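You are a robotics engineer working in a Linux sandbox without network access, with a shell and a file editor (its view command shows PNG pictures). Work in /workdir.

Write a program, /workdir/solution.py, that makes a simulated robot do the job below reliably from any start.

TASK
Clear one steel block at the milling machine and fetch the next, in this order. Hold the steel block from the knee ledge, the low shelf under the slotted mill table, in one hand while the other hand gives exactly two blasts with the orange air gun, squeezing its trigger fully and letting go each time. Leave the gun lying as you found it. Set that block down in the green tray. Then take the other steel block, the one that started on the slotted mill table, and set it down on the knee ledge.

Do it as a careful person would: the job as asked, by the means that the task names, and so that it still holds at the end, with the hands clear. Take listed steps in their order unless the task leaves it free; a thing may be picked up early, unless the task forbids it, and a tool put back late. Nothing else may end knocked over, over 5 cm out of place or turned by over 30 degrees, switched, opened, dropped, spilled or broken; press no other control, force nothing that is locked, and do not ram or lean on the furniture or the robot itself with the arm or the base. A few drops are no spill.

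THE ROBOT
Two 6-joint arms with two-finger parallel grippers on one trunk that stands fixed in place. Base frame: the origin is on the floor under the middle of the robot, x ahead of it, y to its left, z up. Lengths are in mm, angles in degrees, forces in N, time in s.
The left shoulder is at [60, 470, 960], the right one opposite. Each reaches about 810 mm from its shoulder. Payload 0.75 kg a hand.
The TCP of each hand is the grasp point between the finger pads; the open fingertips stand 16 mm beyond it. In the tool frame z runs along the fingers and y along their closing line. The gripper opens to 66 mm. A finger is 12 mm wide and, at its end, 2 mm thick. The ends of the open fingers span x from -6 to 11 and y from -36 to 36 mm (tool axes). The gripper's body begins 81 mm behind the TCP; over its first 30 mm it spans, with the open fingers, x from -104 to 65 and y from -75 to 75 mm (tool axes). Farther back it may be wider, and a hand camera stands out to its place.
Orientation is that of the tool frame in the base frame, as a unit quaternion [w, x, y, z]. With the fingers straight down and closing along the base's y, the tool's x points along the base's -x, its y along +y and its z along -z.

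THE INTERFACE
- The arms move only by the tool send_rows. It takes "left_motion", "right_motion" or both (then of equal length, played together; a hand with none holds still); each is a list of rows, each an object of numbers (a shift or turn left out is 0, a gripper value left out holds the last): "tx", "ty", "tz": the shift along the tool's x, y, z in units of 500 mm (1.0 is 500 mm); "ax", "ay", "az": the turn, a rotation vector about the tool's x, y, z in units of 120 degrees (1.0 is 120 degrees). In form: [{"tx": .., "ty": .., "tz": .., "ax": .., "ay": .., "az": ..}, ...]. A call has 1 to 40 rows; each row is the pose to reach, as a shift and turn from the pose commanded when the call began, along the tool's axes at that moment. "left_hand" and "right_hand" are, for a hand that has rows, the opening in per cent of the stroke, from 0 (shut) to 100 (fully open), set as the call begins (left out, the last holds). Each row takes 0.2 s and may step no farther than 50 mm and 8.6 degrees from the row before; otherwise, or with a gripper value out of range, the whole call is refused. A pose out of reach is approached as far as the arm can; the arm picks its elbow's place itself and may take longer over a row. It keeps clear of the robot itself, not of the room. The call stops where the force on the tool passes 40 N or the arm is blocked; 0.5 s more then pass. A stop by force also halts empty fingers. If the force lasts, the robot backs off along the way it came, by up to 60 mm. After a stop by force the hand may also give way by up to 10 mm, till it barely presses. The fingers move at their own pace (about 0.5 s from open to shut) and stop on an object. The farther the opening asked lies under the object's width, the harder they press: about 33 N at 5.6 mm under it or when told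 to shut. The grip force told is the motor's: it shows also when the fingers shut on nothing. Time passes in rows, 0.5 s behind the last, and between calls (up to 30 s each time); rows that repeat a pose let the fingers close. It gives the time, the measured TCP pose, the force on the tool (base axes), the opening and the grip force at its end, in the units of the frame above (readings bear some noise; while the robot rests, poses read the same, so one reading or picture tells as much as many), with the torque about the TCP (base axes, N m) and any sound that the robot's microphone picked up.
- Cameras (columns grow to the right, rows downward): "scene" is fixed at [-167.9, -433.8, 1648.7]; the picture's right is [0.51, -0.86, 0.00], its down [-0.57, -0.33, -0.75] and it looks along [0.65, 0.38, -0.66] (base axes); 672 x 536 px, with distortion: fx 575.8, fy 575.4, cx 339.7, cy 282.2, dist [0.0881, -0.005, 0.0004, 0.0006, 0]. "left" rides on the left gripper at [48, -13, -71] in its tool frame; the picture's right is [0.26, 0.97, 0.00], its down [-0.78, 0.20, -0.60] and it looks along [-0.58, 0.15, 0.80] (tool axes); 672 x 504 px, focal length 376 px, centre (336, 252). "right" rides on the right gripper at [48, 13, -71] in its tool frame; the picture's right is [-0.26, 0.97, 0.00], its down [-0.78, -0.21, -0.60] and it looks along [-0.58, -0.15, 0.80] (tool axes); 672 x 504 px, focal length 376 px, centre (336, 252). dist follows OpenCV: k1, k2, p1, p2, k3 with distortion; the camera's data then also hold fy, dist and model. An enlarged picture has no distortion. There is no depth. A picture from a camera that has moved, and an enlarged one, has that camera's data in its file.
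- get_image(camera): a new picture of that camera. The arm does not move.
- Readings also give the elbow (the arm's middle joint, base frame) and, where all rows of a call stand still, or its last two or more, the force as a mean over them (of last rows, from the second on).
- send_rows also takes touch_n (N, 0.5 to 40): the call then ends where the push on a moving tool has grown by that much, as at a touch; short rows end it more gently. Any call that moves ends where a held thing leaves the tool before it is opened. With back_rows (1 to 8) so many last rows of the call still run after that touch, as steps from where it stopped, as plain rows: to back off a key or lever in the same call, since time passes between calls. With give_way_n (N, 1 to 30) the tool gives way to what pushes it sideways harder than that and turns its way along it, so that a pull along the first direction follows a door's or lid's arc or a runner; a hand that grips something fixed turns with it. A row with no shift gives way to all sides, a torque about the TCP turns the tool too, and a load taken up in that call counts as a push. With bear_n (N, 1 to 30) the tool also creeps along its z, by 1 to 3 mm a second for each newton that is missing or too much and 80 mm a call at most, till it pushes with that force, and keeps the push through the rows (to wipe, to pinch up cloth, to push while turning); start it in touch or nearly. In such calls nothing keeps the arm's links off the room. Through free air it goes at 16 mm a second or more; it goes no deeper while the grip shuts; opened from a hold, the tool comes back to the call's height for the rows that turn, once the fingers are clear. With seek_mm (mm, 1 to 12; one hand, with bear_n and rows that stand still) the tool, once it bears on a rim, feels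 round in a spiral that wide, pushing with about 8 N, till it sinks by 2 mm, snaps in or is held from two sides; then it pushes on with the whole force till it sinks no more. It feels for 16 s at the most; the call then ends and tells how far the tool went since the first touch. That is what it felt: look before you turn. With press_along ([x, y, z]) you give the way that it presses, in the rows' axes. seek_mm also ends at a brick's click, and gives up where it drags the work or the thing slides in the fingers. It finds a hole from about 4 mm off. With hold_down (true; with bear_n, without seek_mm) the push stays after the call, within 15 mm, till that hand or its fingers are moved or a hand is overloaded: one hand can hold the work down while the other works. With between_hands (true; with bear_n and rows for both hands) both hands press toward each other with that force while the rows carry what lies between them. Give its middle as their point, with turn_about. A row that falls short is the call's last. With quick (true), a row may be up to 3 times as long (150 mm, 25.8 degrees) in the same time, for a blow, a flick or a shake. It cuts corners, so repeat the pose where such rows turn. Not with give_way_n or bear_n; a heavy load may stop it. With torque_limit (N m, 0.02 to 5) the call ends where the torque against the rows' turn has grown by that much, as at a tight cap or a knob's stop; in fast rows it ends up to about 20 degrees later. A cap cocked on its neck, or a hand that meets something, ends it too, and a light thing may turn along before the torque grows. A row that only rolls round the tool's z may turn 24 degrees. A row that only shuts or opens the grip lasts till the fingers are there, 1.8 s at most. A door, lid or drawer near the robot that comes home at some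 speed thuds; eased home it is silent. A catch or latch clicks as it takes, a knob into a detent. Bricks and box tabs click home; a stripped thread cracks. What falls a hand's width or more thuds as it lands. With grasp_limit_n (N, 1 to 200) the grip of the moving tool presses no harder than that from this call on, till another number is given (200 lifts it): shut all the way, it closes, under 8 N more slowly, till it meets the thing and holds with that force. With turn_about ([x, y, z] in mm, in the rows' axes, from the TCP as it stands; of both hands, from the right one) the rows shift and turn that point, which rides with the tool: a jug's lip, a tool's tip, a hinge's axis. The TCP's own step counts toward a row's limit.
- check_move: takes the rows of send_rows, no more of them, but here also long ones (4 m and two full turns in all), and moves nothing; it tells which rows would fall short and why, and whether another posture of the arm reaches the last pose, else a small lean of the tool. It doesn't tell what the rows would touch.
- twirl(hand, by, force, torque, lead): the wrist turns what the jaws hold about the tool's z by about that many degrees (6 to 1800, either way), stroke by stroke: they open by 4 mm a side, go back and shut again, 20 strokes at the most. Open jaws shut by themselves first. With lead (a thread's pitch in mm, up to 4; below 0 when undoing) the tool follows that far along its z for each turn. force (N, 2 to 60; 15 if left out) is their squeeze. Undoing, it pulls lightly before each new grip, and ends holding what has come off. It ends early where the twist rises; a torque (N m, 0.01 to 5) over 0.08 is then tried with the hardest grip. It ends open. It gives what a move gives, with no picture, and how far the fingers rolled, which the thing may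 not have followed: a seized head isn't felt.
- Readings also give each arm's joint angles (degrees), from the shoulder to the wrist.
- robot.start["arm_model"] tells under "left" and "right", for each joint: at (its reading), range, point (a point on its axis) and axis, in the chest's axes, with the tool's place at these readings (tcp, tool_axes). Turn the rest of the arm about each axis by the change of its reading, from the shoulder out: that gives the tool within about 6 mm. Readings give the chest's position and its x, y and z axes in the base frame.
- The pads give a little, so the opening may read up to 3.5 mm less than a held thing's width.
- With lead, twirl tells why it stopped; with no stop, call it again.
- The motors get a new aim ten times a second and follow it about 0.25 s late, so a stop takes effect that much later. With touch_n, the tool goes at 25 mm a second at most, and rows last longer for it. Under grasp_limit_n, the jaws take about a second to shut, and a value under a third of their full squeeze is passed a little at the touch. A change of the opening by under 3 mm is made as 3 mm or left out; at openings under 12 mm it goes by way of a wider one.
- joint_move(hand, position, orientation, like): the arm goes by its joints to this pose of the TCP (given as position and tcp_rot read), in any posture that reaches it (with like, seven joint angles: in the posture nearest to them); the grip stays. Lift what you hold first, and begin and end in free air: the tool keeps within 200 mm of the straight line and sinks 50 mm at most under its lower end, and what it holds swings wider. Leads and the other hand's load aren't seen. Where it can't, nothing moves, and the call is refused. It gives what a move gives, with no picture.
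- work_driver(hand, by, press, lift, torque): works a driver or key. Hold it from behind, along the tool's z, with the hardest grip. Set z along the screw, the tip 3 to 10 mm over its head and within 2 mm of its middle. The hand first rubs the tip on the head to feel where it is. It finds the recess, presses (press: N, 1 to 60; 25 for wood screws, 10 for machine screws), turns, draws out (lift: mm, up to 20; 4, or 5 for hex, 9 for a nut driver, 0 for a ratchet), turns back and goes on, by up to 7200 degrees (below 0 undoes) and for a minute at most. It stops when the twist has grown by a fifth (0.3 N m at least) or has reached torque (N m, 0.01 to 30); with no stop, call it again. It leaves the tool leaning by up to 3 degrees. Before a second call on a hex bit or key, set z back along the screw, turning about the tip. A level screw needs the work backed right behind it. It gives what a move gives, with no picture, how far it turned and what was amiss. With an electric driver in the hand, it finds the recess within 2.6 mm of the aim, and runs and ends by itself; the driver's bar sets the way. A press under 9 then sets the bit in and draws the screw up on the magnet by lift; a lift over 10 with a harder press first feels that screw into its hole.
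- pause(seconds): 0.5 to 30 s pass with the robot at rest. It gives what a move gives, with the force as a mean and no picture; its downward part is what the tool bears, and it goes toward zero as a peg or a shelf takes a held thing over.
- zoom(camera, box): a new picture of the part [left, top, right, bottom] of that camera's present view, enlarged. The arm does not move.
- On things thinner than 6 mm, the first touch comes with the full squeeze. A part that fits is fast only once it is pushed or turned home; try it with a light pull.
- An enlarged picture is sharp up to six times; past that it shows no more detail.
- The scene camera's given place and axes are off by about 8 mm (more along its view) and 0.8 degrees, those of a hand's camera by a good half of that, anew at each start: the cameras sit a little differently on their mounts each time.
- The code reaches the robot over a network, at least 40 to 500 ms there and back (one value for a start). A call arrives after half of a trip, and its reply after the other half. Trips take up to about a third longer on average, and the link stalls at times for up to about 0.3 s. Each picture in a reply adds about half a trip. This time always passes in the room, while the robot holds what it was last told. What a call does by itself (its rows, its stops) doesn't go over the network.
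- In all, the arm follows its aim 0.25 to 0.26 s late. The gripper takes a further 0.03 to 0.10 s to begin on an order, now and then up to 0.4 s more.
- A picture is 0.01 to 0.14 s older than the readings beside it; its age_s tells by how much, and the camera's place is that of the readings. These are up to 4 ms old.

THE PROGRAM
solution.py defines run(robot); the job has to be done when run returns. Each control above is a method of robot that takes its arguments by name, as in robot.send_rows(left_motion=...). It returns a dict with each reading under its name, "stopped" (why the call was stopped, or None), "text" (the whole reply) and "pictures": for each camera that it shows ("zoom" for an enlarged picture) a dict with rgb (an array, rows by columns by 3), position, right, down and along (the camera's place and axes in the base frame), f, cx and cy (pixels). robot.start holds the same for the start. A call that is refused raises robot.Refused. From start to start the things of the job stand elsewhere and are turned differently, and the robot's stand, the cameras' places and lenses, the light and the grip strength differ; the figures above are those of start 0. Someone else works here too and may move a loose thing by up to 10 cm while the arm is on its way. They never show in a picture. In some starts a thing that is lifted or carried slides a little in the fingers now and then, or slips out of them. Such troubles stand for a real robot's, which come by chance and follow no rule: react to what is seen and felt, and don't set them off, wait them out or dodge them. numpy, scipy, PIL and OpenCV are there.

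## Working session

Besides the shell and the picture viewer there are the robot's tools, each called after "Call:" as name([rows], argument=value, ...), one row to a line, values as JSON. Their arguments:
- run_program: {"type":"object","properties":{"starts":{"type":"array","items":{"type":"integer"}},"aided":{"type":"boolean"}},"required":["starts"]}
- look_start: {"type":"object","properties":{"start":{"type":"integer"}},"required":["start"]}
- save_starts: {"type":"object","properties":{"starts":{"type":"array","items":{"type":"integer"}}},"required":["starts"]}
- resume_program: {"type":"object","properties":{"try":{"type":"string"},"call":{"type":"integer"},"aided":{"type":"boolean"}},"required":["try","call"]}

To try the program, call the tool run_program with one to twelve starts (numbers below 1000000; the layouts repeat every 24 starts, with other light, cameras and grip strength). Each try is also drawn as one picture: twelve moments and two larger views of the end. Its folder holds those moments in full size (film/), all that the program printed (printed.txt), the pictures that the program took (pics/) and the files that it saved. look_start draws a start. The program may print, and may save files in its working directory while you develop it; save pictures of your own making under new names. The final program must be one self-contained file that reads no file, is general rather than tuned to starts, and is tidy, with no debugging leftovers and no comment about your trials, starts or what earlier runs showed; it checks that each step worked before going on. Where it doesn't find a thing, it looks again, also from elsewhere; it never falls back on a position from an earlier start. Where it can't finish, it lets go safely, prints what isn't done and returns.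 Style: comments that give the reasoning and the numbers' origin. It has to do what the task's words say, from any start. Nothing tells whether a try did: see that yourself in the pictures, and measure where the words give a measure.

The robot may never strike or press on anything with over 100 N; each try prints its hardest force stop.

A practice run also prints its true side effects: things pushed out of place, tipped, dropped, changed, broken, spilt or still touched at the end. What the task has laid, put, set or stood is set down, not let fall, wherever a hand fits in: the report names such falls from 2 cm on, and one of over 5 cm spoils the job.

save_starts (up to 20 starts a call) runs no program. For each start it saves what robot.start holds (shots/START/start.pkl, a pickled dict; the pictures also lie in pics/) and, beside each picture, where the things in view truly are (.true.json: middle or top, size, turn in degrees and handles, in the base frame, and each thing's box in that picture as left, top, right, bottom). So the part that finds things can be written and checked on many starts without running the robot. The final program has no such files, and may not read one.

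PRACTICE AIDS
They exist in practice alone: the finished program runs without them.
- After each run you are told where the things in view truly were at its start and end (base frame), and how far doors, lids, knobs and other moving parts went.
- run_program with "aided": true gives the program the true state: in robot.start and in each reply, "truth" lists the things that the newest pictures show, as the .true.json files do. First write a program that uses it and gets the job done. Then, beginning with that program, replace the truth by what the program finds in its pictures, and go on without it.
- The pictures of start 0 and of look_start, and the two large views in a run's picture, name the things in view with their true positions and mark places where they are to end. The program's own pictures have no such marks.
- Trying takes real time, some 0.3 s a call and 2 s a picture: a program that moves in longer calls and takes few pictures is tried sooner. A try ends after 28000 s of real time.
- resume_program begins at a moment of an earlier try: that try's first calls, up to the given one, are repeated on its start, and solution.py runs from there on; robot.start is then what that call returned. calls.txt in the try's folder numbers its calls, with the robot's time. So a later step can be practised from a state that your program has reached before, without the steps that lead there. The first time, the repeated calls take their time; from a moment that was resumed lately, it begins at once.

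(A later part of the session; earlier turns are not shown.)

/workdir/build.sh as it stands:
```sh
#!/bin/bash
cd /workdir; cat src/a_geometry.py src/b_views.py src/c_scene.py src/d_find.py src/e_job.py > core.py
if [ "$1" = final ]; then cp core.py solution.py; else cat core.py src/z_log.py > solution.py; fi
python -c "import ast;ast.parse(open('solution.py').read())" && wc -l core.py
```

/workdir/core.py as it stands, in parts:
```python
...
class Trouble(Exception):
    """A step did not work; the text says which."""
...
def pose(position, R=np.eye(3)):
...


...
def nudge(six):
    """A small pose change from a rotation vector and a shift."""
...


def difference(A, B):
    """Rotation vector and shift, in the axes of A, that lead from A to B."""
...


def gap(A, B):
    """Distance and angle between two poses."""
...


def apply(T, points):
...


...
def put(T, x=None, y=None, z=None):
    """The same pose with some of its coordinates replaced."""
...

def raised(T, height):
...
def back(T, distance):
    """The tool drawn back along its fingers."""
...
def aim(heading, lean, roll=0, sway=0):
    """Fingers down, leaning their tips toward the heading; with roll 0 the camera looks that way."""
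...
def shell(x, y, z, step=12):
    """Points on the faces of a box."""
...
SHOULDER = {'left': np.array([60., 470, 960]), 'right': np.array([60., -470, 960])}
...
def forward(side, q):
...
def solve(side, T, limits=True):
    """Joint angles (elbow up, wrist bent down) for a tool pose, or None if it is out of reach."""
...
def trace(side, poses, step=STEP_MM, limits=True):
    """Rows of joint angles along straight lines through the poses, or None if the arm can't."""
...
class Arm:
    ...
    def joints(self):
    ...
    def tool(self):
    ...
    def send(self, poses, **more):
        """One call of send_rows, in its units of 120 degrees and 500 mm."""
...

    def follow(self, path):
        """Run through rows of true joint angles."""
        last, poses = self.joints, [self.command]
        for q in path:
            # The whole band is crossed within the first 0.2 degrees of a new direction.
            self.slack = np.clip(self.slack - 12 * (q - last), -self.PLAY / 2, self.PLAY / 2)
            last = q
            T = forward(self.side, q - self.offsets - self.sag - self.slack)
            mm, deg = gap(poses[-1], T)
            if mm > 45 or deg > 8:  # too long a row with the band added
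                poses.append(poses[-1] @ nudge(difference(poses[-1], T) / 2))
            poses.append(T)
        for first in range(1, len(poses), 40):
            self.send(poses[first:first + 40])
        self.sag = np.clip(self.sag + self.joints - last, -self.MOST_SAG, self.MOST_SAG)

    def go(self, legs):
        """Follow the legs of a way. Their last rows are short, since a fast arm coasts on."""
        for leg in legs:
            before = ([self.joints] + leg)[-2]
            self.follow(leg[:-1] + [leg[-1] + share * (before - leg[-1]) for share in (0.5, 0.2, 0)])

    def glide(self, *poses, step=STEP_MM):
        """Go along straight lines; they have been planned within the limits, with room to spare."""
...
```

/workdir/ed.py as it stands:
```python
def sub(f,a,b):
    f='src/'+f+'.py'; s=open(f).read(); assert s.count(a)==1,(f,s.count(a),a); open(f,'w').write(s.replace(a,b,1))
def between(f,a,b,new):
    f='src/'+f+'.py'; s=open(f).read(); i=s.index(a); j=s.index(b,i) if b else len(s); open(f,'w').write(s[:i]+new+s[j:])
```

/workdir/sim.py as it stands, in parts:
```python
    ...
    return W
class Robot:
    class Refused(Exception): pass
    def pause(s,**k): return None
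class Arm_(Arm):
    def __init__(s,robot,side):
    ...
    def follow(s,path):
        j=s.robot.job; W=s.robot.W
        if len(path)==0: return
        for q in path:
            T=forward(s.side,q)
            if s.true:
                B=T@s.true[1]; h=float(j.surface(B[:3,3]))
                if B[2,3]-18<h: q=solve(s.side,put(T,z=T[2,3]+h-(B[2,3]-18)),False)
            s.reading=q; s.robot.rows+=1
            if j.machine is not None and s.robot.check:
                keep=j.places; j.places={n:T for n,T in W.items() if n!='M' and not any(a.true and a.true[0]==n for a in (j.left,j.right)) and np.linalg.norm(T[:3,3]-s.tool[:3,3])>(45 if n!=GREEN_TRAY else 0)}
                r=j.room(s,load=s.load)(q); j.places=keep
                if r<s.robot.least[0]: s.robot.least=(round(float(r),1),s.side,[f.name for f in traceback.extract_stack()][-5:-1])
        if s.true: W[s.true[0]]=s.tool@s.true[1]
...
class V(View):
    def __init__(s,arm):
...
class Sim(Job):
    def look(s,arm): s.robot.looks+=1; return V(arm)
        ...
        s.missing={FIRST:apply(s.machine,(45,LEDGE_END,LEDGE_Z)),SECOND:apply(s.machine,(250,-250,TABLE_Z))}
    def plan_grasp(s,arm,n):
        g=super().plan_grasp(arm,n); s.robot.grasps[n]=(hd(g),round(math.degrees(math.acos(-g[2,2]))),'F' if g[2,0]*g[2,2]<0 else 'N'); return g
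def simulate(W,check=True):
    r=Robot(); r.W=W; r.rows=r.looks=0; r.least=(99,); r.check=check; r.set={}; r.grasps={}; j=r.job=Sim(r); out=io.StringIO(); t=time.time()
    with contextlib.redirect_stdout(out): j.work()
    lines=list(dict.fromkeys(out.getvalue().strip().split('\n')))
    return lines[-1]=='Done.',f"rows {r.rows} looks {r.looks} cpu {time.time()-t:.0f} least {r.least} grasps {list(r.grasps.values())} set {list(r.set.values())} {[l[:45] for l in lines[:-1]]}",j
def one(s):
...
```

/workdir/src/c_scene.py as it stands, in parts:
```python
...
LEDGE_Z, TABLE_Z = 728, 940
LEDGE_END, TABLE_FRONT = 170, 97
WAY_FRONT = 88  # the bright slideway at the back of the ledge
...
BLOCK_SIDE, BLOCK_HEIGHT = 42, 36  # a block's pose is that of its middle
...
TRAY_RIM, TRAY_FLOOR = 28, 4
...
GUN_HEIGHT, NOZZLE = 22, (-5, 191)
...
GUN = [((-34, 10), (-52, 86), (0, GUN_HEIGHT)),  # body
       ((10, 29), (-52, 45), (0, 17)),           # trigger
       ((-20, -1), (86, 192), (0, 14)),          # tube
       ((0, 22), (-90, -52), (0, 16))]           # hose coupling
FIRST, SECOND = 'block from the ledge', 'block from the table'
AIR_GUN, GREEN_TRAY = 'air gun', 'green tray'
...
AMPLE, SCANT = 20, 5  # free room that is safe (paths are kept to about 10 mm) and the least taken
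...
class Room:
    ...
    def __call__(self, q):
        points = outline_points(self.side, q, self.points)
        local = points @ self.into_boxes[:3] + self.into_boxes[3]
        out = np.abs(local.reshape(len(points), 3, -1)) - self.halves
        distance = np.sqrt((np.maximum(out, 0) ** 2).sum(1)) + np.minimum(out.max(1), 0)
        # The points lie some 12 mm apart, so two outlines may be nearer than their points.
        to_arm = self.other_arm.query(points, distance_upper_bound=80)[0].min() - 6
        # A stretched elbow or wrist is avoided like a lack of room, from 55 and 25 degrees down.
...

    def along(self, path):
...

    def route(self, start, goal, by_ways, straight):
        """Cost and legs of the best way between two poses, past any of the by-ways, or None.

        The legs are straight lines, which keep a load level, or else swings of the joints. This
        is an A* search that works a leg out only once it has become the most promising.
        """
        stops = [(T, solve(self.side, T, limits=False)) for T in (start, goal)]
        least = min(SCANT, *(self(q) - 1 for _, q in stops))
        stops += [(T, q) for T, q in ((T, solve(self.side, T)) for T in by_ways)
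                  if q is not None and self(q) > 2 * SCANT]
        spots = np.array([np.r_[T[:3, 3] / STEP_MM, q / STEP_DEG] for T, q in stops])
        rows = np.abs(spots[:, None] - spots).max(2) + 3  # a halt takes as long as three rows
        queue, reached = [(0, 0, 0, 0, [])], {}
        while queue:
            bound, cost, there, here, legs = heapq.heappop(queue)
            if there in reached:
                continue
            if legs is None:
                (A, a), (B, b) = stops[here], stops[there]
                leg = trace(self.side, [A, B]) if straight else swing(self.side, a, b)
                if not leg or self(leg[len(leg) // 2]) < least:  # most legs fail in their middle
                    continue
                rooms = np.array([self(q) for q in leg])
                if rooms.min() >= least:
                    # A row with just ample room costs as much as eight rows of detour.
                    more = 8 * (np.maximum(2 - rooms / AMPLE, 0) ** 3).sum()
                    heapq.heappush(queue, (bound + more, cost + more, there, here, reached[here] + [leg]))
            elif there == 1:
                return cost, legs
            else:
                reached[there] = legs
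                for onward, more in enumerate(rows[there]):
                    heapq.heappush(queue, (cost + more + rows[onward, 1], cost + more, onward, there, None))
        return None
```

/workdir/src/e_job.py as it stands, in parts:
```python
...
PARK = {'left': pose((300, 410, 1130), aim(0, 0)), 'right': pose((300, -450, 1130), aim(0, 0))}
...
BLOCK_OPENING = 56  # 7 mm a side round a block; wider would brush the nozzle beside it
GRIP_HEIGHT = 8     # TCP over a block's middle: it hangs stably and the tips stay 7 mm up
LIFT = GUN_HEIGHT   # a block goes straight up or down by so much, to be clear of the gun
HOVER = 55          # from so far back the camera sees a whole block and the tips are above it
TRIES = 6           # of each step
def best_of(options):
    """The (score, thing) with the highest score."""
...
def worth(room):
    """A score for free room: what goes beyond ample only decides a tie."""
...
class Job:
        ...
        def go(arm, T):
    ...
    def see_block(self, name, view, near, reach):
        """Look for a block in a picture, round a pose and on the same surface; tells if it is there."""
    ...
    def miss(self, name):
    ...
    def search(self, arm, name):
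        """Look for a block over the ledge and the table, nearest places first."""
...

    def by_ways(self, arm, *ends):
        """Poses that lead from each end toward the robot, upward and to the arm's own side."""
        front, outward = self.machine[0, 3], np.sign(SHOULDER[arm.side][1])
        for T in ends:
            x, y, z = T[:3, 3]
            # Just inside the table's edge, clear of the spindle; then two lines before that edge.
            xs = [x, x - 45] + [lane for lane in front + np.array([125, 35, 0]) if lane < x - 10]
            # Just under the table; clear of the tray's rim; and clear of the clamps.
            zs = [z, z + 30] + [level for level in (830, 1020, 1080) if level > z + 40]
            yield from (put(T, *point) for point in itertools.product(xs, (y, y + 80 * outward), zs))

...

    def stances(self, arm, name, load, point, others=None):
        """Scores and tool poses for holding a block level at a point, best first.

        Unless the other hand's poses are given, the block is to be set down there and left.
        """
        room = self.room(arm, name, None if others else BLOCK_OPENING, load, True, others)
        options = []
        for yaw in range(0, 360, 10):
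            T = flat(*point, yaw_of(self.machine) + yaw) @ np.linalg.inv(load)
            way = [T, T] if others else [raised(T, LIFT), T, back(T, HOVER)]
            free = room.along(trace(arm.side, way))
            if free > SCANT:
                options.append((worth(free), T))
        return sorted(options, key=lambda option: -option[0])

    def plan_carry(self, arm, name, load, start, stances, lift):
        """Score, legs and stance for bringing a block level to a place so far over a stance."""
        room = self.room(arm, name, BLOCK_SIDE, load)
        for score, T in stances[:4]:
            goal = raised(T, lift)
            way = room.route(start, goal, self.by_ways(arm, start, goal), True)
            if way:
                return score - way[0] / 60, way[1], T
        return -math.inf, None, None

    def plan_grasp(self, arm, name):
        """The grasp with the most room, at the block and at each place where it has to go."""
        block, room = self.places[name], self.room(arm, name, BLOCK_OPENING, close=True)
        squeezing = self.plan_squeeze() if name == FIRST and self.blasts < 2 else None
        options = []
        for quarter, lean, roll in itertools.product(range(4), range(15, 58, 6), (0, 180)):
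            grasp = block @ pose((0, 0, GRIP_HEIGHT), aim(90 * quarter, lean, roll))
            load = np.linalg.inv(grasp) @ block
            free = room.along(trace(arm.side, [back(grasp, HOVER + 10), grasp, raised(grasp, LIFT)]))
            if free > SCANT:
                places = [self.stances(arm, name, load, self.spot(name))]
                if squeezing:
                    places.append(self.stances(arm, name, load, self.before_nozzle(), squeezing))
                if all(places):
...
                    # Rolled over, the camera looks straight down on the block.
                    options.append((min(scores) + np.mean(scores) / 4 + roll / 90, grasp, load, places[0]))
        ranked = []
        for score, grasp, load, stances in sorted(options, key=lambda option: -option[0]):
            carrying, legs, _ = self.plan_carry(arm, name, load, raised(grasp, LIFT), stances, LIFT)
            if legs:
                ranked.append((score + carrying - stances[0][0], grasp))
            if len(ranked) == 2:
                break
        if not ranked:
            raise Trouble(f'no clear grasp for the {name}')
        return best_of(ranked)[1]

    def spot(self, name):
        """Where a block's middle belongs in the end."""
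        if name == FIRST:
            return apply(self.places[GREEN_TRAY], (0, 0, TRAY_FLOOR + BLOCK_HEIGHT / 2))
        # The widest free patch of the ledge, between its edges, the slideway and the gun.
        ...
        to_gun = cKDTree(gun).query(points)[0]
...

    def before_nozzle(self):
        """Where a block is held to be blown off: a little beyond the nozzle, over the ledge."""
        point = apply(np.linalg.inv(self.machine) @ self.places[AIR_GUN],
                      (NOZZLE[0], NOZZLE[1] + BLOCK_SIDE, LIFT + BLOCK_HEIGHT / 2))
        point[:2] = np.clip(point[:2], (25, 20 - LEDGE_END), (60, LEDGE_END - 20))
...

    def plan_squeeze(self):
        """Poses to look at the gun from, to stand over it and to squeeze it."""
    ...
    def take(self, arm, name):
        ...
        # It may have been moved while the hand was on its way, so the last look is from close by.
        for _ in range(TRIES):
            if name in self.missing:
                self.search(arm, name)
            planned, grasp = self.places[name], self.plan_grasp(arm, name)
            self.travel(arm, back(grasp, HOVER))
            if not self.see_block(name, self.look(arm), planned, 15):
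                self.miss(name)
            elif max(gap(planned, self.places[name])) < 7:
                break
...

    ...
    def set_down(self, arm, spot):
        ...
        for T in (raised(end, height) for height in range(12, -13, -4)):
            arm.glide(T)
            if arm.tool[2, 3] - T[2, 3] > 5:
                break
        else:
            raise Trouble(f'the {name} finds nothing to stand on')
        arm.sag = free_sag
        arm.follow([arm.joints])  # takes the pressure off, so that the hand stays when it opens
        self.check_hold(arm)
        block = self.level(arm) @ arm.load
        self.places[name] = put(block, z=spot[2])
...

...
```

```bash
cd /workdir && python - <<'E'
from ed import *
between('a_geometry','    def follow(self, path):','    def go(self','''    def play(self, path):
        """Run through rows of true joint angles."""
        last, poses = self.joints, [self.command]
        for q in path:
            # The whole band is crossed within the first 0.2 degrees of a new direction.
            self.slack = np.clip(self.slack - 12 * (q - last), -self.PLAY / 2, self.PLAY / 2)
            last = q
            T = forward(self.side, q - self.offsets - self.sag - self.slack)
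            mm, deg = gap(poses[-1], T)
            parts = math.ceil(max(mm / 45, deg / 8, 1))  # a row may be too long with the band added
            poses += [poses[-1] @ nudge(difference(poses[-1], T) * (k + 1) / parts) for k in range(parts)]
        for first in range(1, len(poses), 40):
            self.send(poses[first:first + 40])
        self.sag = np.clip(self.sag + self.joints - last, -self.MOST_SAG, self.MOST_SAG)

    def follow(self, path):
        """Run through rows, and go on after a stop that may be due to friction alone.

        With the elbow under 65 degrees, friction and a block's weight can read as 40 N in free
        air. Unlike an obstacle, that lets the arm get a little farther each time.
        """
        stopped_at = []
        while True:
            try:
                return self.play(path)
            except Stopped as stop:
                stopped_at.append(self.tool)
                stuck = len(stopped_at) > 2 and gap(stopped_at[-3], self.tool)[0] < 3
                if 'force' not in str(stop) or self.joints[2] > 65 or stuck or len(stopped_at) > 9:
                    raise
                path = path[np.abs(np.array(path) - self.joints).max(1).argmin():]

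''')
sub('c_scene',"""from 55 and 25 degrees down.
        return min((distance.min(1) * self.weights).min(), to_arm, q[2] - 35, q[4] - 5)""","""from 63 and 25 degrees down.
        return min((distance.min(1) * self.weights).min(), to_arm, q[2] - 43, q[4] - 5)""")
sub('c_scene',"def route(self, start, goal, by_ways, straight):","def route(self, start, goal, by_ways, footing=None):")
sub('c_scene',"""        The legs are straight lines, which keep a load level, or else swings of the joints. This
        is an A* search that works a leg out only once it has become the most promising.
""","""        An empty hand swings its joints. A load goes along straight lines, which keep it level,
        and over places with a good footing. This is an A* search that works a leg out only once
        it has become the most promising.
""")
sub('c_scene',"if straight else swing","if footing else swing")
sub('c_scene',"""                    more = 8 * (np.maximum(2 - rooms / AMPLE, 0) ** 3).sum()
""","""                    more = 8 * (np.maximum(2 - rooms / AMPLE, 0) ** 3).sum()
                    if footing:  # and one with nothing under it as much as forty
                        under = footing(np.linspace(A[:3, 3], B[:3, 3], len(leg) + 1)[1:])
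                        more += np.clip(40 - under, 0, 40).sum()
""")
between('e_job','    def by_ways(self','    def stances(','''    def by_ways(self, T, lanes, ys):
        """Poses that lead from this one upward and to lanes so far behind the ledge's front."""
        x, _, z = T[:3, 3]
        # The levels are just under the table, clear of the tray's rim, and clear of the clamps.
        zs = [z, z + 30] + [level for level in (830, 1015, 1080) if level > z + 40]
        xs = [x, x - 45] + [self.machine[0, 3] + lane for lane in lanes]
        return [put(T, *point) for point in itertools.product(xs, ys, zs)]

    def travel(self, arm, T):
        """Move an empty hand to a pose; if need be it passes before the table, on its own side."""
        by_ways = [PARK[arm.side]]
        for end in (arm.tool, T):
            y = end[1, 3]
            by_ways += self.by_ways(end, (0,), (y, y + math.copysign(80, SHOULDER[arm.side][1])))
        way = solve(arm.side, T) is not None and self.room(arm).route(arm.tool, T, by_ways)
        if not way:
            raise Trouble(f'no clear way for the {arm.side} arm')
        arm.go(way[1])

''')
between('e_job','    def plan_carry(self','    def plan_grasp(','''    def plan_carry(self, arm, name, load, start, stances, lift):
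        """Cost, legs and stance for bringing a block level to a place so far over a stance."""
        room, patch = self.room(arm, name, BLOCK_SIDE, load), self.spot(SECOND)
        for _, T in stances[:4]:
            goal, by_ways = raised(T, lift), []
            for end in (start, goal):  # the lanes lie over the ledge and over the table's front
                y = end[1, 3] if end[2, 3] > TABLE_Z else patch[1]
                by_ways += self.by_ways(end, (0, 25, 45, 125, 150), (y,))
            way = room.route(start, goal, by_ways, self.footing)
            if way:
                return *way, T
        return math.inf, None, None

''')
between('e_job','    def plan_grasp(self','    def before_nozzle(','''    def plan_grasp(self, arm, name, shunned):
        """The grasp with the most room, at the block and at each place where it has to go."""
        block, room = self.places[name], self.room(arm, name, BLOCK_OPENING, close=True)
        squeezing = self.plan_squeeze() if name == FIRST and self.blasts < 2 else None
        options = []
        for quarter, lean, roll in itertools.product(range(4), range(15, 58, 6), (0, 180)):
            # The camera is tilted by 37 degrees. Beyond 82 from the plumb it can't see a block's top.
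            slant = abs(lean - 37) if roll else lean + 37
            grasp = block @ pose((0, 0, GRIP_HEIGHT), aim(90 * quarter, lean, roll))
            if slant > 82 or any(max(gap(grasp, other)) < 10 for other in shunned):
                continue
            load = np.linalg.inv(grasp) @ block
            free = room.along(trace(arm.side, [back(grasp, HOVER + 10), grasp, raised(grasp, LIFT)]))
            if free > SCANT:
                places = [self.stances(arm, name, load, self.spot(name))]
                if squeezing:
                    places.append(self.stances(arm, name, load, self.before_nozzle(), squeezing))
                if all(places):
                    scores = [worth(free)] + [stances[0][0] for stances in places]
                    options.append((min(scores) + np.mean(scores) / 4 - slant / 10, grasp, load, places[0]))
        ranked = []
        for score, grasp, load, stances in sorted(options, key=lambda option: -option[0]):
            cost, legs, _ = self.plan_carry(arm, name, load, raised(grasp, LIFT), stances, LIFT)
            if legs:
                ranked.append((score - cost / 80, grasp))
            if len(ranked) == 3:
                break
        if not ranked:
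            raise Trouble(f'no clear grasp for the {name}')
        return best_of(ranked)[1]

    def footing(self, points):
        """How far from an edge or from the gun a block would land if it slipped at these points."""
        x, y, z = apply(np.linalg.inv(self.machine), points).T
        local = apply(np.linalg.inv(self.places[AIR_GUN]), points)[:, None, :2]
        to_gun = np.linalg.norm(local - np.clip(local, *np.array(GUN).T[:, :2].transpose(0, 2, 1)), axis=2)
        ledge = np.min([x, WAY_FRONT - x, LEDGE_END - np.abs(y), to_gun.min(1)], 0) + to_gun.min(1) / 20
        return np.where((z > TABLE_Z) & (x > TABLE_FRONT), x - TABLE_FRONT - 10, np.minimum(ledge, 40 * (ledge > 5)))

    def spot(self, name):
        """Where a block's middle belongs: in the tray's middle, or on the ledge's widest free patch."""
        if name == FIRST:
            return apply(self.places[GREEN_TRAY], (0, 0, TRAY_FLOOR + BLOCK_HEIGHT / 2))
        x, y = np.mgrid[0:WAY_FRONT:2, -LEDGE_END:LEDGE_END:2].reshape(2, -1)
        points = apply(self.machine, np.c_[x, y, np.full(len(x), LEDGE_Z + BLOCK_HEIGHT / 2)])
        return points[self.footing(points).argmax()]

''')
between('e_job','    def footing(self','    def spot(self','''    def footing(self, points):
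        """How far from an edge or from the gun a block would stand under each of these points."""
        x, y, z = apply(np.linalg.inv(self.machine), points).T
        gun = apply(self.places[AIR_GUN], np.vstack([shell(*box, 6) for box in GUN]))
        to_gun = cKDTree(gun[:, :2]).query(points[:, :2])[0]
        ledge = np.min([x, WAY_FRONT - x, LEDGE_END - np.abs(y), to_gun], 0)
        return np.where((z > TABLE_Z) & (x > TABLE_FRONT), x - TABLE_FRONT, ledge)

''')
sub('e_job',"""        return points[self.footing(points).argmax()]
""","""        # Among equally good places it takes the one in line with the ledge's middle.
        return points[(self.footing(points) - np.abs(x - WAY_FRONT / 2) / 50).argmax()]
""")
sub('e_job',"(NOZZLE[0], NOZZLE[1] + BLOCK_SIDE, LIFT + BLOCK_HEIGHT / 2))","(NOZZLE[0], NOZZLE[1] + BLOCK_SIDE, LIFT + 4 + BLOCK_HEIGHT / 2))")
sub('e_job',"""        for _ in range(TRIES):
            if name in self.missing:
                self.search(arm, name)
            planned, grasp = self.places[name], self.plan_grasp(arm, name)
            self.travel(arm, back(grasp, HOVER))
            if not self.see_block(name, self.look(arm), planned, 15):
                self.miss(name)
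""","""        blind = []  # grasps from which it was not seen
        for _ in range(TRIES):
            if name in self.missing:
                self.search(arm, name)
            planned, grasp = self.places[name], self.plan_grasp(arm, name, blind)
            self.travel(arm, back(grasp, HOVER))
            if not self.see_block(name, self.look(arm), planned, 15):
                self.miss(name)
                blind.append(grasp)
""")
sub('e_job',"""            arm.glide(T)
            if arm.tool[2, 3] - T[2, 3] > 5:
                break
""","""            try:
                arm.glide(T)
            except Stopped:
                if abs(arm.tool[2, 3] - end[2, 3]) > 6:
                    raise
                break  # at that height, it has touched down
            if arm.tool[2, 3] - T[2, 3] > 5:
                break
""")
E
sed -i 's/def plan_grasp(s,arm,n):/def plan_grasp(s,arm,n,b):/; s/super().plan_grasp(arm,n)/super().plan_grasp(arm,n,b)/' sim.py
python - <<'E'
s=open('sim.py').read()
s=s.replace("            s.reading=q; s.robot.rows+=1\n","            s.reading=q; s.robot.rows+=1; s.robot.q3=min(s.robot.q3,round(q[2]))\n            if s.true: s.robot.bad[s.true[0]==SECOND]+=int(j.footing(s.tool[None,:3,3])[0]<15)\n")
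s=s.replace("class Robot:\n","class Robot:\n    q3=999\n    def __init__(s): s.bad=[0,0]\n").replace('least {r.least} grasps','least {r.least[:2]} q3 {r.q3} bad {r.bad} grasps').replace("rows {r.rows} looks {r.looks} cpu","{r.rows} {r.looks} cpu").replace("set {list(r.set.values())}","set {[v[0] for v in r.set.values()]}")
s=s.replace("r=j.room(s,load=s.load)(q); j.places=keep","r=j.room(s,load=s.load,close=True)(q); j.places=keep")
open('sim.py','w').write(s)
E
./build.sh; export OMP_NUM_THREADS=1 OPENBLAS_NUM_THREADS=1; time timeout 570 python sim.py
```

```text
1228 core.py
0 ok 432 10 cpu 43 least (9.9, 'right') q3 54 bad [2, 6] grasps [(14, 33, 'F'), (13, 33, 'N')] set [-10, 60] []
1 ok 499 10 cpu 39 least (4.1, 'right') q3 59 bad [3, 2] grasps [(-13, 39, 'F'), (5, 39, 'F')] set [-20, 20] []
2 ok 457 10 cpu 57 least (7.2, 'right') q3 68 bad [5, 5] grasps [(-31, 51, 'F'), (15, 45, 'N')] set [0, 40] []
3 ok 485 10 cpu 43 least (13.2, 'right') q3 62 bad [2, 6] grasps [(14, 39, 'F'), (8, 33, 'F')] set [-10, 20] []
4 ok 417 10 cpu 49 least (8.3, 'right') q3 62 bad [6, 5] grasps [(-5, 51, 'F'), (93, 39, 'F')] set [0, 70] []
5 ok 439 11 cpu 49 least (8.3, 'right') q3 62 bad [2, 8] grasps [(-16, 45, 'F'), (92, 39, 'F')] set [0, 70] []
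6 ok 479 10 cpu 43 least (12.0, 'left') q3 62 bad [2, 16] grasps [(-21, 39, 'F'), (9, 33, 'F')] set [0, 20] []
7 FAIL 185 2 cpu 54 least (10.8, 'left') q3 88 bad [0, 0] grasps [(-74, 39, 'F')] set [] ['no clear way for the block from the ledge']
8 ok 430 10 cpu 43 least (13.7, 'right') q3 59 bad [3, 6] grasps [(-2, 39, 'F'), (-43, 39, 'F')] set [-20, 20] []
9 ok 413 10 cpu 52 least (8.3, 'right') q3 62 bad [2, 6] grasps [(-3, 45, 'F'), (59, 39, 'F')] set [0, 70] []
10 ok 438 12 cpu 51 least (8.3, 'right') q3 62 bad [5, 9] grasps [(-25, 51, 'F'), (60, 39, 'F')] set [0, 70] []
11 ok 430 10 cpu 43 least (9.9, 'right') q3 54 bad [2, 6] grasps [(14, 33, 'F'), (7, 33, 'N')] set [-10, 60] []
12 ok 405 10 cpu 49 least (8.3, 'right') q3 62 bad [2, 9] grasps [(-1, 39, 'F'), (52, 39, 'F')] set [0, 70] []
13 ok 422 12 cpu 50 least (8.3, 'right') q3 62 bad [2, 9] grasps [(5, 39, 'F'), (44, 39, 'F')] set [0, 70] []
14 ok 449 11 cpu 45 least (13.7, 'right') q3 59 bad [2, 11] grasps [(4, 45, 'F'), (-76, 39, 'F')] set [-10, 20] []
15 ok 419 10 cpu 55 least (8.3, 'right') q3 62 bad [2, 6] grasps [(26, 39, 'F'), (53, 39, 'F')] set [0, 70] []
16 ok 484 10 cpu 48 least (12.0, 'right') q3 57 bad [2, 5] grasps [(10, 39, 'F'), (-15, 45, 'F')] set [0, 20] []
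17 ok 441 10 cpu 44 least (9.9, 'right') q3 54 bad [2, 8] grasps [(-23, 51, 'F'), (19, 33, 'N')] set [0, 60] []
18 ok 489 10 cpu 51 least (7.8, 'right') q3 56 bad [2, 5] grasps [(17, 39, 'F'), (-19, 45, 'F')] set [0, 20] []
19 ok 491 10 cpu 43 least (13.6, 'right') q3 57 bad [2, 13] grasps [(6, 39, 'F'), (-9, 39, 'F')] set [0, 20] []
20 ok 440 10 cpu 39 least (9.9, 'right') q3 54 bad [2, 6] grasps [(14, 39, 'F'), (10, 33, 'N')] set [0, 60] []
21 ok 403 10 cpu 44 least (8.3, 'right') q3 62 bad [2, 6] grasps [(14, 33, 'F'), (72, 39, 'F')] set [-10, 70] []
22 ok 411 10 cpu 52 least (8.3, 'right') q3 62 bad [2, 5] grasps [(11, 39, 'F'), (45, 39, 'F')] set [0, 70] []
real	9m30.008s
user	0m0.307s
sys	0m0.062s
```

```bash
cd /workdir && ls && wc -l src/*.py && cat src/a_geometry.py
```

```text
anchor.py
ba.py
build.sh
cal0.py
cloud.py
core.py
dev.py
ed.py
errfit.py
exp1.py
exp2.py
gunpose.py
kin.py
lg.py
m_.py
my
pics
plan_test.py
rect.py
runs
sfm.py
shots
sim.py
sim2.py
solution.py
src
start0
t1.py
t2.py
t3.py
t4.py
t5.py
t6.py
t7.py
t8.py
tri.py
  306 src/a_geometry.py
  129 src/b_views.py
  141 src/c_scene.py
  134 src/d_find.py
  518 src/e_job.py
   32 src/z_aided.py
   30 src/z_log.py
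 1290 total
"""Blow off a steel block at the milling machine, put it in the tray and fetch the next.

The hand cameras first calibrate both arms and find the machine. The left hand then holds the
block from the knee ledge before the nozzle while the right hand squeezes the air gun where it
lies, so that the gun never has to be laid back. The left hand sets its block in the tray and
the right hand brings the other one from the mill table to the ledge.

Lengths are in mm, angles in degrees; poses are 4 x 4 matrices in the base frame.
"""
import heapq
import itertools
import math

import cv2
import numpy as np
from scipy.optimize import minimize
from scipy.spatial import cKDTree
from scipy.spatial.transform import Rotation


class Trouble(Exception):
    """A step did not work; the text says which."""


class Stopped(Trouble):
    """The robot ended a move early: it met something, or lost what it held."""


# ------------------------------------------------------------------------------------ geometry

def turn(axis, degrees):
    """Rotation about the axis 'x', 'y' or 'z'."""
    i, j = {'x': (1, 2), 'y': (2, 0), 'z': (0, 1)}[axis]
    c, s = math.cos(math.radians(degrees)), math.sin(math.radians(degrees))
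    R = np.eye(3)
    R[i, i], R[i, j], R[j, i], R[j, j] = c, -s, s, c
    return R


def pose(position, R=np.eye(3)):
    T = np.eye(4)
    T[:3, :3], T[:3, 3] = R, position
    return T


def flat(x, y, z, yaw=0):
    """Pose of something that lies level."""
    return pose((x, y, z), turn('z', yaw))


def nudge(six):
    """A small pose change from a rotation vector and a shift."""
    return pose(six[3:], cv2.Rodrigues(np.radians(six[:3]))[0])


def difference(A, B):
    """Rotation vector and shift, in the axes of A, that lead from A to B."""
    D = np.linalg.inv(A) @ B
    return np.r_[Rotation.from_matrix(D[:3, :3]).as_rotvec(degrees=True), D[:3, 3]]


def gap(A, B):
    """Distance and angle between two poses."""
    six = difference(A, B)
    return np.linalg.norm(six[3:]), np.linalg.norm(six[:3])


def apply(T, points):
    return np.asarray(points, float) @ T[:3, :3].T + T[:3, 3]


def yaw_of(T):
    return math.degrees(math.atan2(T[1, 0], T[0, 0]))


def put(T, x=None, y=None, z=None):
    """The same pose with some of its coordinates replaced."""
    return pose([old if new is None else new for old, new in zip(T[:3, 3], (x, y, z))], T[:3, :3])


def raised(T, height):
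    return pose((0, 0, height)) @ T


def back(T, distance):
    """The tool drawn back along its fingers."""
    return T @ pose((0, 0, -distance))


def aim(heading, lean, roll=0, sway=0):
    """Fingers down, leaning their tips toward the heading; with roll 0 the camera looks that way."""
    return turn('z', heading) @ turn('x', sway) @ turn('y', 180 - lean) @ turn('z', roll)


def shell(x, y, z, step=12):
    """Points on the faces of a box."""
    axes = [np.linspace(a, b, math.ceil(abs(b - a) / step) + 1) for a, b in (x, y, z)]
    points = np.stack(np.meshgrid(*axes, indexing='ij'), -1)
    outer = np.ones(points.shape[:3], bool)
    outer[1:-1, 1:-1, 1:-1] = False
    return points[outer]


# ----------------------------------------------------------------------------------- the robot

# Link lengths and joint ranges are those of robot.start["arm_model"].
SHOULDER = {'left': np.array([60., 470, 960]), 'right': np.array([60., -470, 960])}
UPPER_ARM, FOREARM, HAND = np.array([60., 0, 300]), 300, 200
STROKE = 66
# Some degrees inside the ranges leave room for the joints' errors. The wrist stays bent, since a
# straight one swings its neighbours round for a small step, and so does the elbow: near full
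# stretch the joints' friction alone reads as the 40 N that stop a move.
LOWEST = np.array([-167, -96, 40, -167, 8, -167])
HIGHEST = np.array([167, 65, 170, 167, 120, 167])


def links(side, q):
    """Poses of the elbow, the forearm's end, the wrist and the tool for six joint angles."""
    upper = turn('z', q[0]) @ turn('y', q[1])
    elbow = pose(SHOULDER[side] + upper @ UPPER_ARM, upper @ turn('y', q[2]))
    forearm = elbow @ pose((0, 0, FOREARM), turn('z', q[3]))
    wrist = forearm @ pose((0, 0, 0), turn('y', q[4]))
    return elbow, forearm, wrist, wrist @ pose((0, 0, HAND), turn('z', q[5]))


def forward(side, q):
    return links(side, q)[3]


def solve(side, T, limits=True):
    """Joint angles (elbow up, wrist bent down) for a tool pose, or None if it is out of reach."""
    wrist = back(T, HAND)[:3, 3] - SHOULDER[side]
    reach, upper = np.linalg.norm(wrist), np.linalg.norm(UPPER_ARM)
    if not 50 < reach < upper + FOREARM:
        return None
    crank = math.atan2(UPPER_ARM[0], UPPER_ARM[2])
    at_shoulder = math.acos((upper ** 2 + reach ** 2 - FOREARM ** 2) / (2 * upper * reach))
    at_elbow = math.acos((upper ** 2 + FOREARM ** 2 - reach ** 2) / (2 * upper * FOREARM))
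    arm = np.degrees([math.atan2(wrist[1], wrist[0]),
                      math.acos(wrist[2] / reach) - at_shoulder - crank,
                      math.pi - at_elbow + crank])
    M = (turn('z', arm[0]) @ turn('y', arm[1] + arm[2])).T @ T[:3, :3]
    hand = np.degrees([math.atan2(M[1, 2], M[0, 2]),
                       math.atan2(math.hypot(M[0, 2], M[1, 2]), M[2, 2]),
                       math.atan2(M[2, 1], -M[2, 0])])
    q = np.r_[arm, hand]
    return q if not limits or ((q >= LOWEST) & (q <= HIGHEST)).all() else None


# A row may step 50 mm and 8.6 degrees; about half of that is kept for the friction's play.
STEP_MM, STEP_DEG = 24, 5


def swing(side, start, end):
    """Rows of joint angles that lead evenly from one posture to another."""
    count = max(1, math.ceil(np.abs(end - start).max() / STEP_DEG))
    while True:
        path = np.linspace(start, end, count + 1)
        poses = [forward(side, q) for q in path]
        excess = max(max(mm / STEP_MM, deg / STEP_DEG) for mm, deg in map(gap, poses, poses[1:]))
        if excess <= 1:
            return list(path[1:])
        count = math.ceil(count * excess)


def trace(side, poses, step=STEP_MM, limits=True):
    """Rows of joint angles along straight lines through the poses, or None if the arm can't."""
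    path = []
    for A, B in zip(poses, poses[1:]):
        six, (mm, deg) = difference(A, B), gap(A, B)
        count = max(1, math.ceil(max(mm / step, deg / STEP_DEG)))
        for k in range(1, count + 1):
            q = solve(side, A @ nudge(six * k / count), limits)
            if q is None or (path and np.abs(q - path[-1]).max() > 20):  # the wrist would flip
                return None
            path.append(q)
    return path


# The arm's outline, from the gripper's data sheet and pictures of it. In tool axes: the fingers'
# rail, its housing, the bracket with the box that stands out at -x, and the camera at +x.
GRIPPER = np.vstack([shell((-19, 19), (-75, 75), (-97, -81)),
                     shell((-32, 32), (-45, 45), (-97, -88)),
                     shell((-65, 18), (-20, 20), (-135, -97), 20),
                     shell((-21, 21), (-21, 21), (-23, 0)) @ turn('y', 25).T + (-82.5, 0, -104.6),
                     shell((42, 65), (-25, 25), (-88, -64))])
LINKS = (shell((-16, 16), (-20, 20), (0, 200), 40),    # in the axes of the elbow,
         shell((-20, 20), (-36, 36), (-100, 18), 25),  # of the forearm's end
         shell((-45, 20), (-26, 26), (-18, 68), 25))   # and of the wrist


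def finger_corners(opening, sign):
    """Corners of the wedge that one finger makes, tip first, in tool axes."""
    return np.array([(x, sign * (opening / 2 + y), z)
                     for xs, ys, z in (((-4, 8), (0, 3), 16), ((-20, 26), (0, 19), -45))
                     for x in xs for y in ys])


class Arm:
    """One arm, moved by true joint angles: the readings plus the offsets that the cameras found."""

    # A joint stays put until its command has crossed a band of friction. The band is added to
    # the command at each reversal; these are about 4/5 of the widths measured by moving each
    # joint to and fro, since too much would overshoot while too little is made up by settle().
    PLAY = np.array([0.3, 2.1, 0.7, 0.4, 0.4, 0.4])
    # What is left between reading and command is sag under weight, up to about these angles.
    MOST_SAG = np.array([1, 4, 3, 3, 3, 3])

    def __init__(self, robot, side):
        self.robot, self.side = robot, side
        self.offsets, self.slack = np.zeros(6), np.zeros(6)
        self.sag = np.array([0, 1.2, 0.3, 0, 0, 0])  # the bands' middles with an empty hand
        self.load = None  # pose of the held block in tool axes
        # Rows count from the pose last commanded, which is unknown until one has been given.
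        self.command = self.note(robot.start)
        self.note(robot.joint_move(hand=side, position=robot.start[side + '_position'],
                                   orientation=robot.start[side + '_tcp_rot'],
                                   like=robot.start[side + '_joint angles']))

    def note(self, reply):
        """Take in a reply; the pose is read more finely than the joints, so they come from it."""
        R = Rotation.from_quat(np.roll(reply[self.side + '_tcp_rot'], -1)).as_matrix()
        T = pose(reply[self.side + '_position'], R)
        self.reading = solve(self.side, T, limits=False)
        self.opening = reply[self.side + '_gripper_width']
        return T

    @property
    def joints(self):
        return self.reading + self.offsets

    @property
    def tool(self):
        return forward(self.side, self.joints)

    def send(self, poses, **more):
        """One call of send_rows, in its units of 120 degrees and 500 mm."""
        keys, units = ('ax', 'ay', 'az', 'tx', 'ty', 'tz'), np.repeat([120, 500], 3)
        rows = [dict(zip(keys, (difference(self.command, T) / units).tolist())) for T in poses]
        reply = self.robot.send_rows(**{self.side + '_motion': rows}, **more)
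        measured = self.note(reply)
        self.command = measured if reply['stopped'] else poses[-1]
        if reply['stopped']:
            raise Stopped(f"the {self.side} arm {reply['stopped']}")
        return reply

    def play(self, path):
        """Run through rows of true joint angles."""
        last, poses = self.joints, [self.command]
        for q in path:
            # The whole band is crossed within the first 0.2 degrees of a new direction.
            self.slack = np.clip(self.slack - 12 * (q - last), -self.PLAY / 2, self.PLAY / 2)
            last = q
            T = forward(self.side, q - self.offsets - self.sag - self.slack)
            mm, deg = gap(poses[-1], T)
            parts = math.ceil(max(mm / 45, deg / 8, 1))  # a row may be too long with the band added
            poses += [poses[-1] @ nudge(difference(poses[-1], T) * (k + 1) / parts) for k in range(parts)]
        for first in range(1, len(poses), 40):
            self.send(poses[first:first + 40])
        self.sag = np.clip(self.sag + self.joints - last, -self.MOST_SAG, self.MOST_SAG)

    def follow(self, path):
        """Run through rows, and go on after a stop that may be due to friction alone.

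        With the elbow under 65 degrees, friction and a block's weight can read as 40 N in free
        air. Unlike an obstacle, that lets the arm get a little farther each time.
        """
        stopped_at = []
        while True:
            try:
                return self.play(path)
            except Stopped as stop:
                stopped_at.append(self.tool)
                stuck = len(stopped_at) > 2 and gap(stopped_at[-3], self.tool)[0] < 3
                if 'force' not in str(stop) or self.joints[2] > 65 or stuck or len(stopped_at) > 9:
                    raise
                path = path[np.abs(np.array(path) - self.joints).max(1).argmin():]

    def go(self, legs):
        """Follow the legs of a way. Their last rows are short, since a fast arm coasts on."""
        for leg in legs:
            before = ([self.joints] + leg)[-2]
            self.follow(leg[:-1] + [leg[-1] + share * (before - leg[-1]) for share in (0.5, 0.2, 0)])

    def glide(self, *poses, step=STEP_MM):
        """Go along straight lines; they have been planned within the limits, with room to spare."""
        path = trace(self.side, [self.tool, *poses], step, limits=False)
        if path is None:
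            raise Trouble(f'the {self.side} arm cannot reach a pose')
        self.follow(path)

    def settle(self, T, within=1.5, step=8):
        """Go slowly to a pose and correct until the readings agree with it."""
        for _ in range(6):
            self.glide(T, step=step)
            mm, deg = gap(self.tool, T)
            if mm < within and deg < within:
                return
        if mm > within + 3:
            raise Trouble(f'the {self.side} hand stays {mm:.0f} mm off its aim')

    def grip(self, opening):
        """Move the fingers alone; the row lasts until they have arrived or met something."""
        return self.send([self.command], **{self.side + '_hand': 100 * opening / STROKE})
```

```bash
cd /workdir && cat src/c_scene.py
```

```text
# ----------------------------------------------------------------------------------- the scene

# The shapes below were measured in calibrated pictures; where they stand is found at each run.
# The machine's axes: origin on the floor under the middle of the ledge's front edge, x into the
# machine. The table overhangs most of the ledge, so hands have to come in from the front.
LEDGE_Z, TABLE_Z = 728, 940
LEDGE_END, TABLE_FRONT = 170, 97
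WAY_FRONT = 88  # the bright slideway at the back of the ledge
WAY_OUTLINE = [[(WAY_FRONT, -142), (142, -142), (142, 124), (WAY_FRONT, 124)]]
MACHINE = [((0, 390), (-LEDGE_END, LEDGE_END), (400, LEDGE_Z)),  # knee
           ((TABLE_FRONT, 400), (-486, 514), (882, TABLE_Z)),    # table
           ((132, 390), (-272, 266), (LEDGE_Z, 882)),            # saddle
           ((103, 140), (84, 163), (804, 828)),                  # table lock
           ((72, 140), (-211, -185), (782, 848)),                # saddle lock
           ((92, 140), (232, 272), (735, 790)),                  # air valve
           ((-120, 0), (-80, 88), (560, 727)),                   # cross handwheel
           ((110, 300), (514, 640), (780, 965)),                 # left handwheel
           ((163, 310), (-68, 95), (TABLE_Z, 962)),              # fixture plate
           ((290, 335), (-100, -45), (TABLE_Z, 982)),            # its right clamp, which lies
           ((311, 356), (-168, -100), (TABLE_Z, 982)),           # aslant,
           ((311, 333), (-128, -106), (TABLE_Z, 1022)),          # and that clamp's stud
           ((285, 355), (90, 170), (TABLE_Z, 1022)),             # its left clamp
           ((100, 460), (-425, -382), (TABLE_Z, 968)),           # the file at the table's end
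           ((197, 353), (-74, 82), (1100, 1330)),                # spindle with its cutter
           ((250, 300), (-21, 29), (1035, 1100)),                # and the cutter's stem
           ((95, 550), (-160, 170), (1320, 1800)),               # head
           ((400, 800), (-130, 140), (700, 1800))]               # column
STAND = ((-400, 177), (-700, 700), (780, 833))  # the robot's own, in the base frame

BLOCK_SIDE, BLOCK_HEIGHT = 42, 36  # a block's pose is that of its middle

# The tray's axes: origin under its middle, y along its long side.
TRAY_RIM, TRAY_FLOOR = 28, 4
TRAY_OUTLINE = [[(-100, -130), (100, -130), (100, 130), (-100, 130)]]
TRAY = [((x - 5, x + 5), (-130, 130), (0, TRAY_RIM)) for x in (-95, 95)] + \
       [((-100, 100), (y - 5, y + 5), (0, TRAY_RIM)) for y in (-125, 125)]

# The gun's axes: origin on the ledge between the trigger's end and the back of the handle,
# y toward the nozzle. Its orange outline is that of the body and of the trigger.
GUN_HEIGHT, NOZZLE = 22, (-5, 191)
GUN_OUTLINE = [[(-26, 86), (-4, 86), (-7, 38), (17, -39), (13, -48), (-1, -52), (-11, -44),
                (-34, 15), (-29, 78)],
               [(-4, 63), (15, 35), (29, -4), (23, -6), (7, 31), (-5, 52)]]
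GUN = [((-34, 10), (-52, 86), (0, GUN_HEIGHT)),  # body
       ((10, 29), (-52, 45), (0, 17)),           # trigger
       ((-20, -1), (86, 192), (0, 14)),          # tube
       ((0, 22), (-90, -52), (0, 16))]           # hose coupling

FIRST, SECOND = 'block from the ledge', 'block from the table'
AIR_GUN, GREEN_TRAY = 'air gun', 'green tray'
BLOCK = [((-21, 21), (-21, 21), (-18, 18))]
SHAPES = {FIRST: BLOCK, SECOND: BLOCK, AIR_GUN: GUN, GREEN_TRAY: TRAY}


AMPLE, SCANT = 20, 5  # free room that is safe (paths are kept to about 10 mm) and the least taken


def outline_points(side, q, hand_points):
    """Points on an arm and on what its hand carries."""
    frames = links(side, q)
    return np.vstack([apply(T, part) for T, part in zip(frames, (*LINKS, hand_points))])


class Room:
    """Tells for joint angles how far an arm stays from boxes and from the other arm."""

    def __init__(self, side, boxes, other_arm, opening, load, close):
        self.side, self.other_arm = side, cKDTree(other_arm)
        limits = np.array([box for _, box in boxes], float)
        frames = np.array([np.linalg.inv(T @ pose(middle))
                           for (T, _), middle in zip(boxes, limits.mean(2))])
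        self.into_boxes = frames[:, :3].transpose(2, 1, 0).reshape(4, -1)
        self.halves = (limits[:, :, 1] - limits[:, :, 0]).T / 2

        tips, roots = [], []
        for sign in (-1, 1):
            corners = finger_corners(opening, sign)
            for share in np.linspace(0, 1.6, 9):  # beyond their wedges the fingers run straight
                ring = corners[:4] + min(share, 1) * (corners[4:] - corners[:4])
                ring[:, 2] = 16 - 61 * share
                (tips if share < 0.5 else roots).append(ring)
        if load is not None:  # without the block's foot, which has to touch down
            tips.append(apply(load, shell((-21, 21), (-21, 21), (-10, 18), 14)))
        self.points = np.vstack([GRIPPER, *roots, *tips])
        # In slow work close to things, each mm at the fingertips counts threefold.
        self.weights = np.ones(sum(map(len, LINKS)) + len(self.points))
        self.weights[-sum(map(len, tips)):] = 3 if close else 1

    def __call__(self, q):
        points = outline_points(self.side, q, self.points)
        local = points @ self.into_boxes[:3] + self.into_boxes[3]
        out = np.abs(local.reshape(len(points), 3, -1)) - self.halves
        distance = np.sqrt((np.maximum(out, 0) ** 2).sum(1)) + np.minimum(out.max(1), 0)
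        # The points lie some 12 mm apart, so two outlines may be nearer than their points.
        to_arm = self.other_arm.query(points, distance_upper_bound=80)[0].min() - 6
        # A stretched elbow or wrist is avoided like a lack of room, from 63 and 25 degrees down.
        return min((distance.min(1) * self.weights).min(), to_arm, q[2] - 43, q[4] - 5)

    def along(self, path):
        return -math.inf if path is None else min(map(self, path))

    def route(self, start, goal, by_ways, footing=None):
        """Cost and legs of the best way between two poses, past any of the by-ways, or None.

        An empty hand swings its joints. A load goes along straight lines, which keep it level,
        and over places with a good footing. This is an A* search that works a leg out only once
        it has become the most promising.
        """
        stops = [(T, solve(self.side, T, limits=False)) for T in (start, goal)]
        least = min(SCANT, *(self(q) - 1 for _, q in stops))
        stops += [(T, q) for T, q in ((T, solve(self.side, T)) for T in by_ways)
                  if q is not None and self(q) > 2 * SCANT]
        spots = np.array([np.r_[T[:3, 3] / STEP_MM, q / STEP_DEG] for T, q in stops])
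        rows = np.abs(spots[:, None] - spots).max(2) + 3  # a halt takes as long as three rows
        queue, reached = [(0, 0, 0, 0, [])], {}
        while queue:
            bound, cost, there, here, legs = heapq.heappop(queue)
            if there in reached:
                continue
            if legs is None:
                (A, a), (B, b) = stops[here], stops[there]
                leg = trace(self.side, [A, B]) if footing else swing(self.side, a, b)
                if not leg or self(leg[len(leg) // 2]) < least:  # most legs fail in their middle
                    continue
                rooms = np.array([self(q) for q in leg])
                if rooms.min() >= least:
                    # A row with just ample room costs as much as eight rows of detour.
                    more = 8 * (np.maximum(2 - rooms / AMPLE, 0) ** 3).sum()
                    if footing:  # and one with nothing under it as much as forty
                        under = footing(np.linspace(A[:3, 3], B[:3, 3], len(leg) + 1)[1:])
                        more += np.clip(40 - under, 0, 40).sum()
                    heapq.heappush(queue, (bound + more, cost + more, there, here, reached[here] + [leg]))
            elif there == 1:
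                return cost, legs
            else:
                reached[there] = legs
                for onward, more in enumerate(rows[there]):
                    heapq.heappush(queue, (cost + more + rows[onward, 1], cost + more, onward, there, None))
        return None
```

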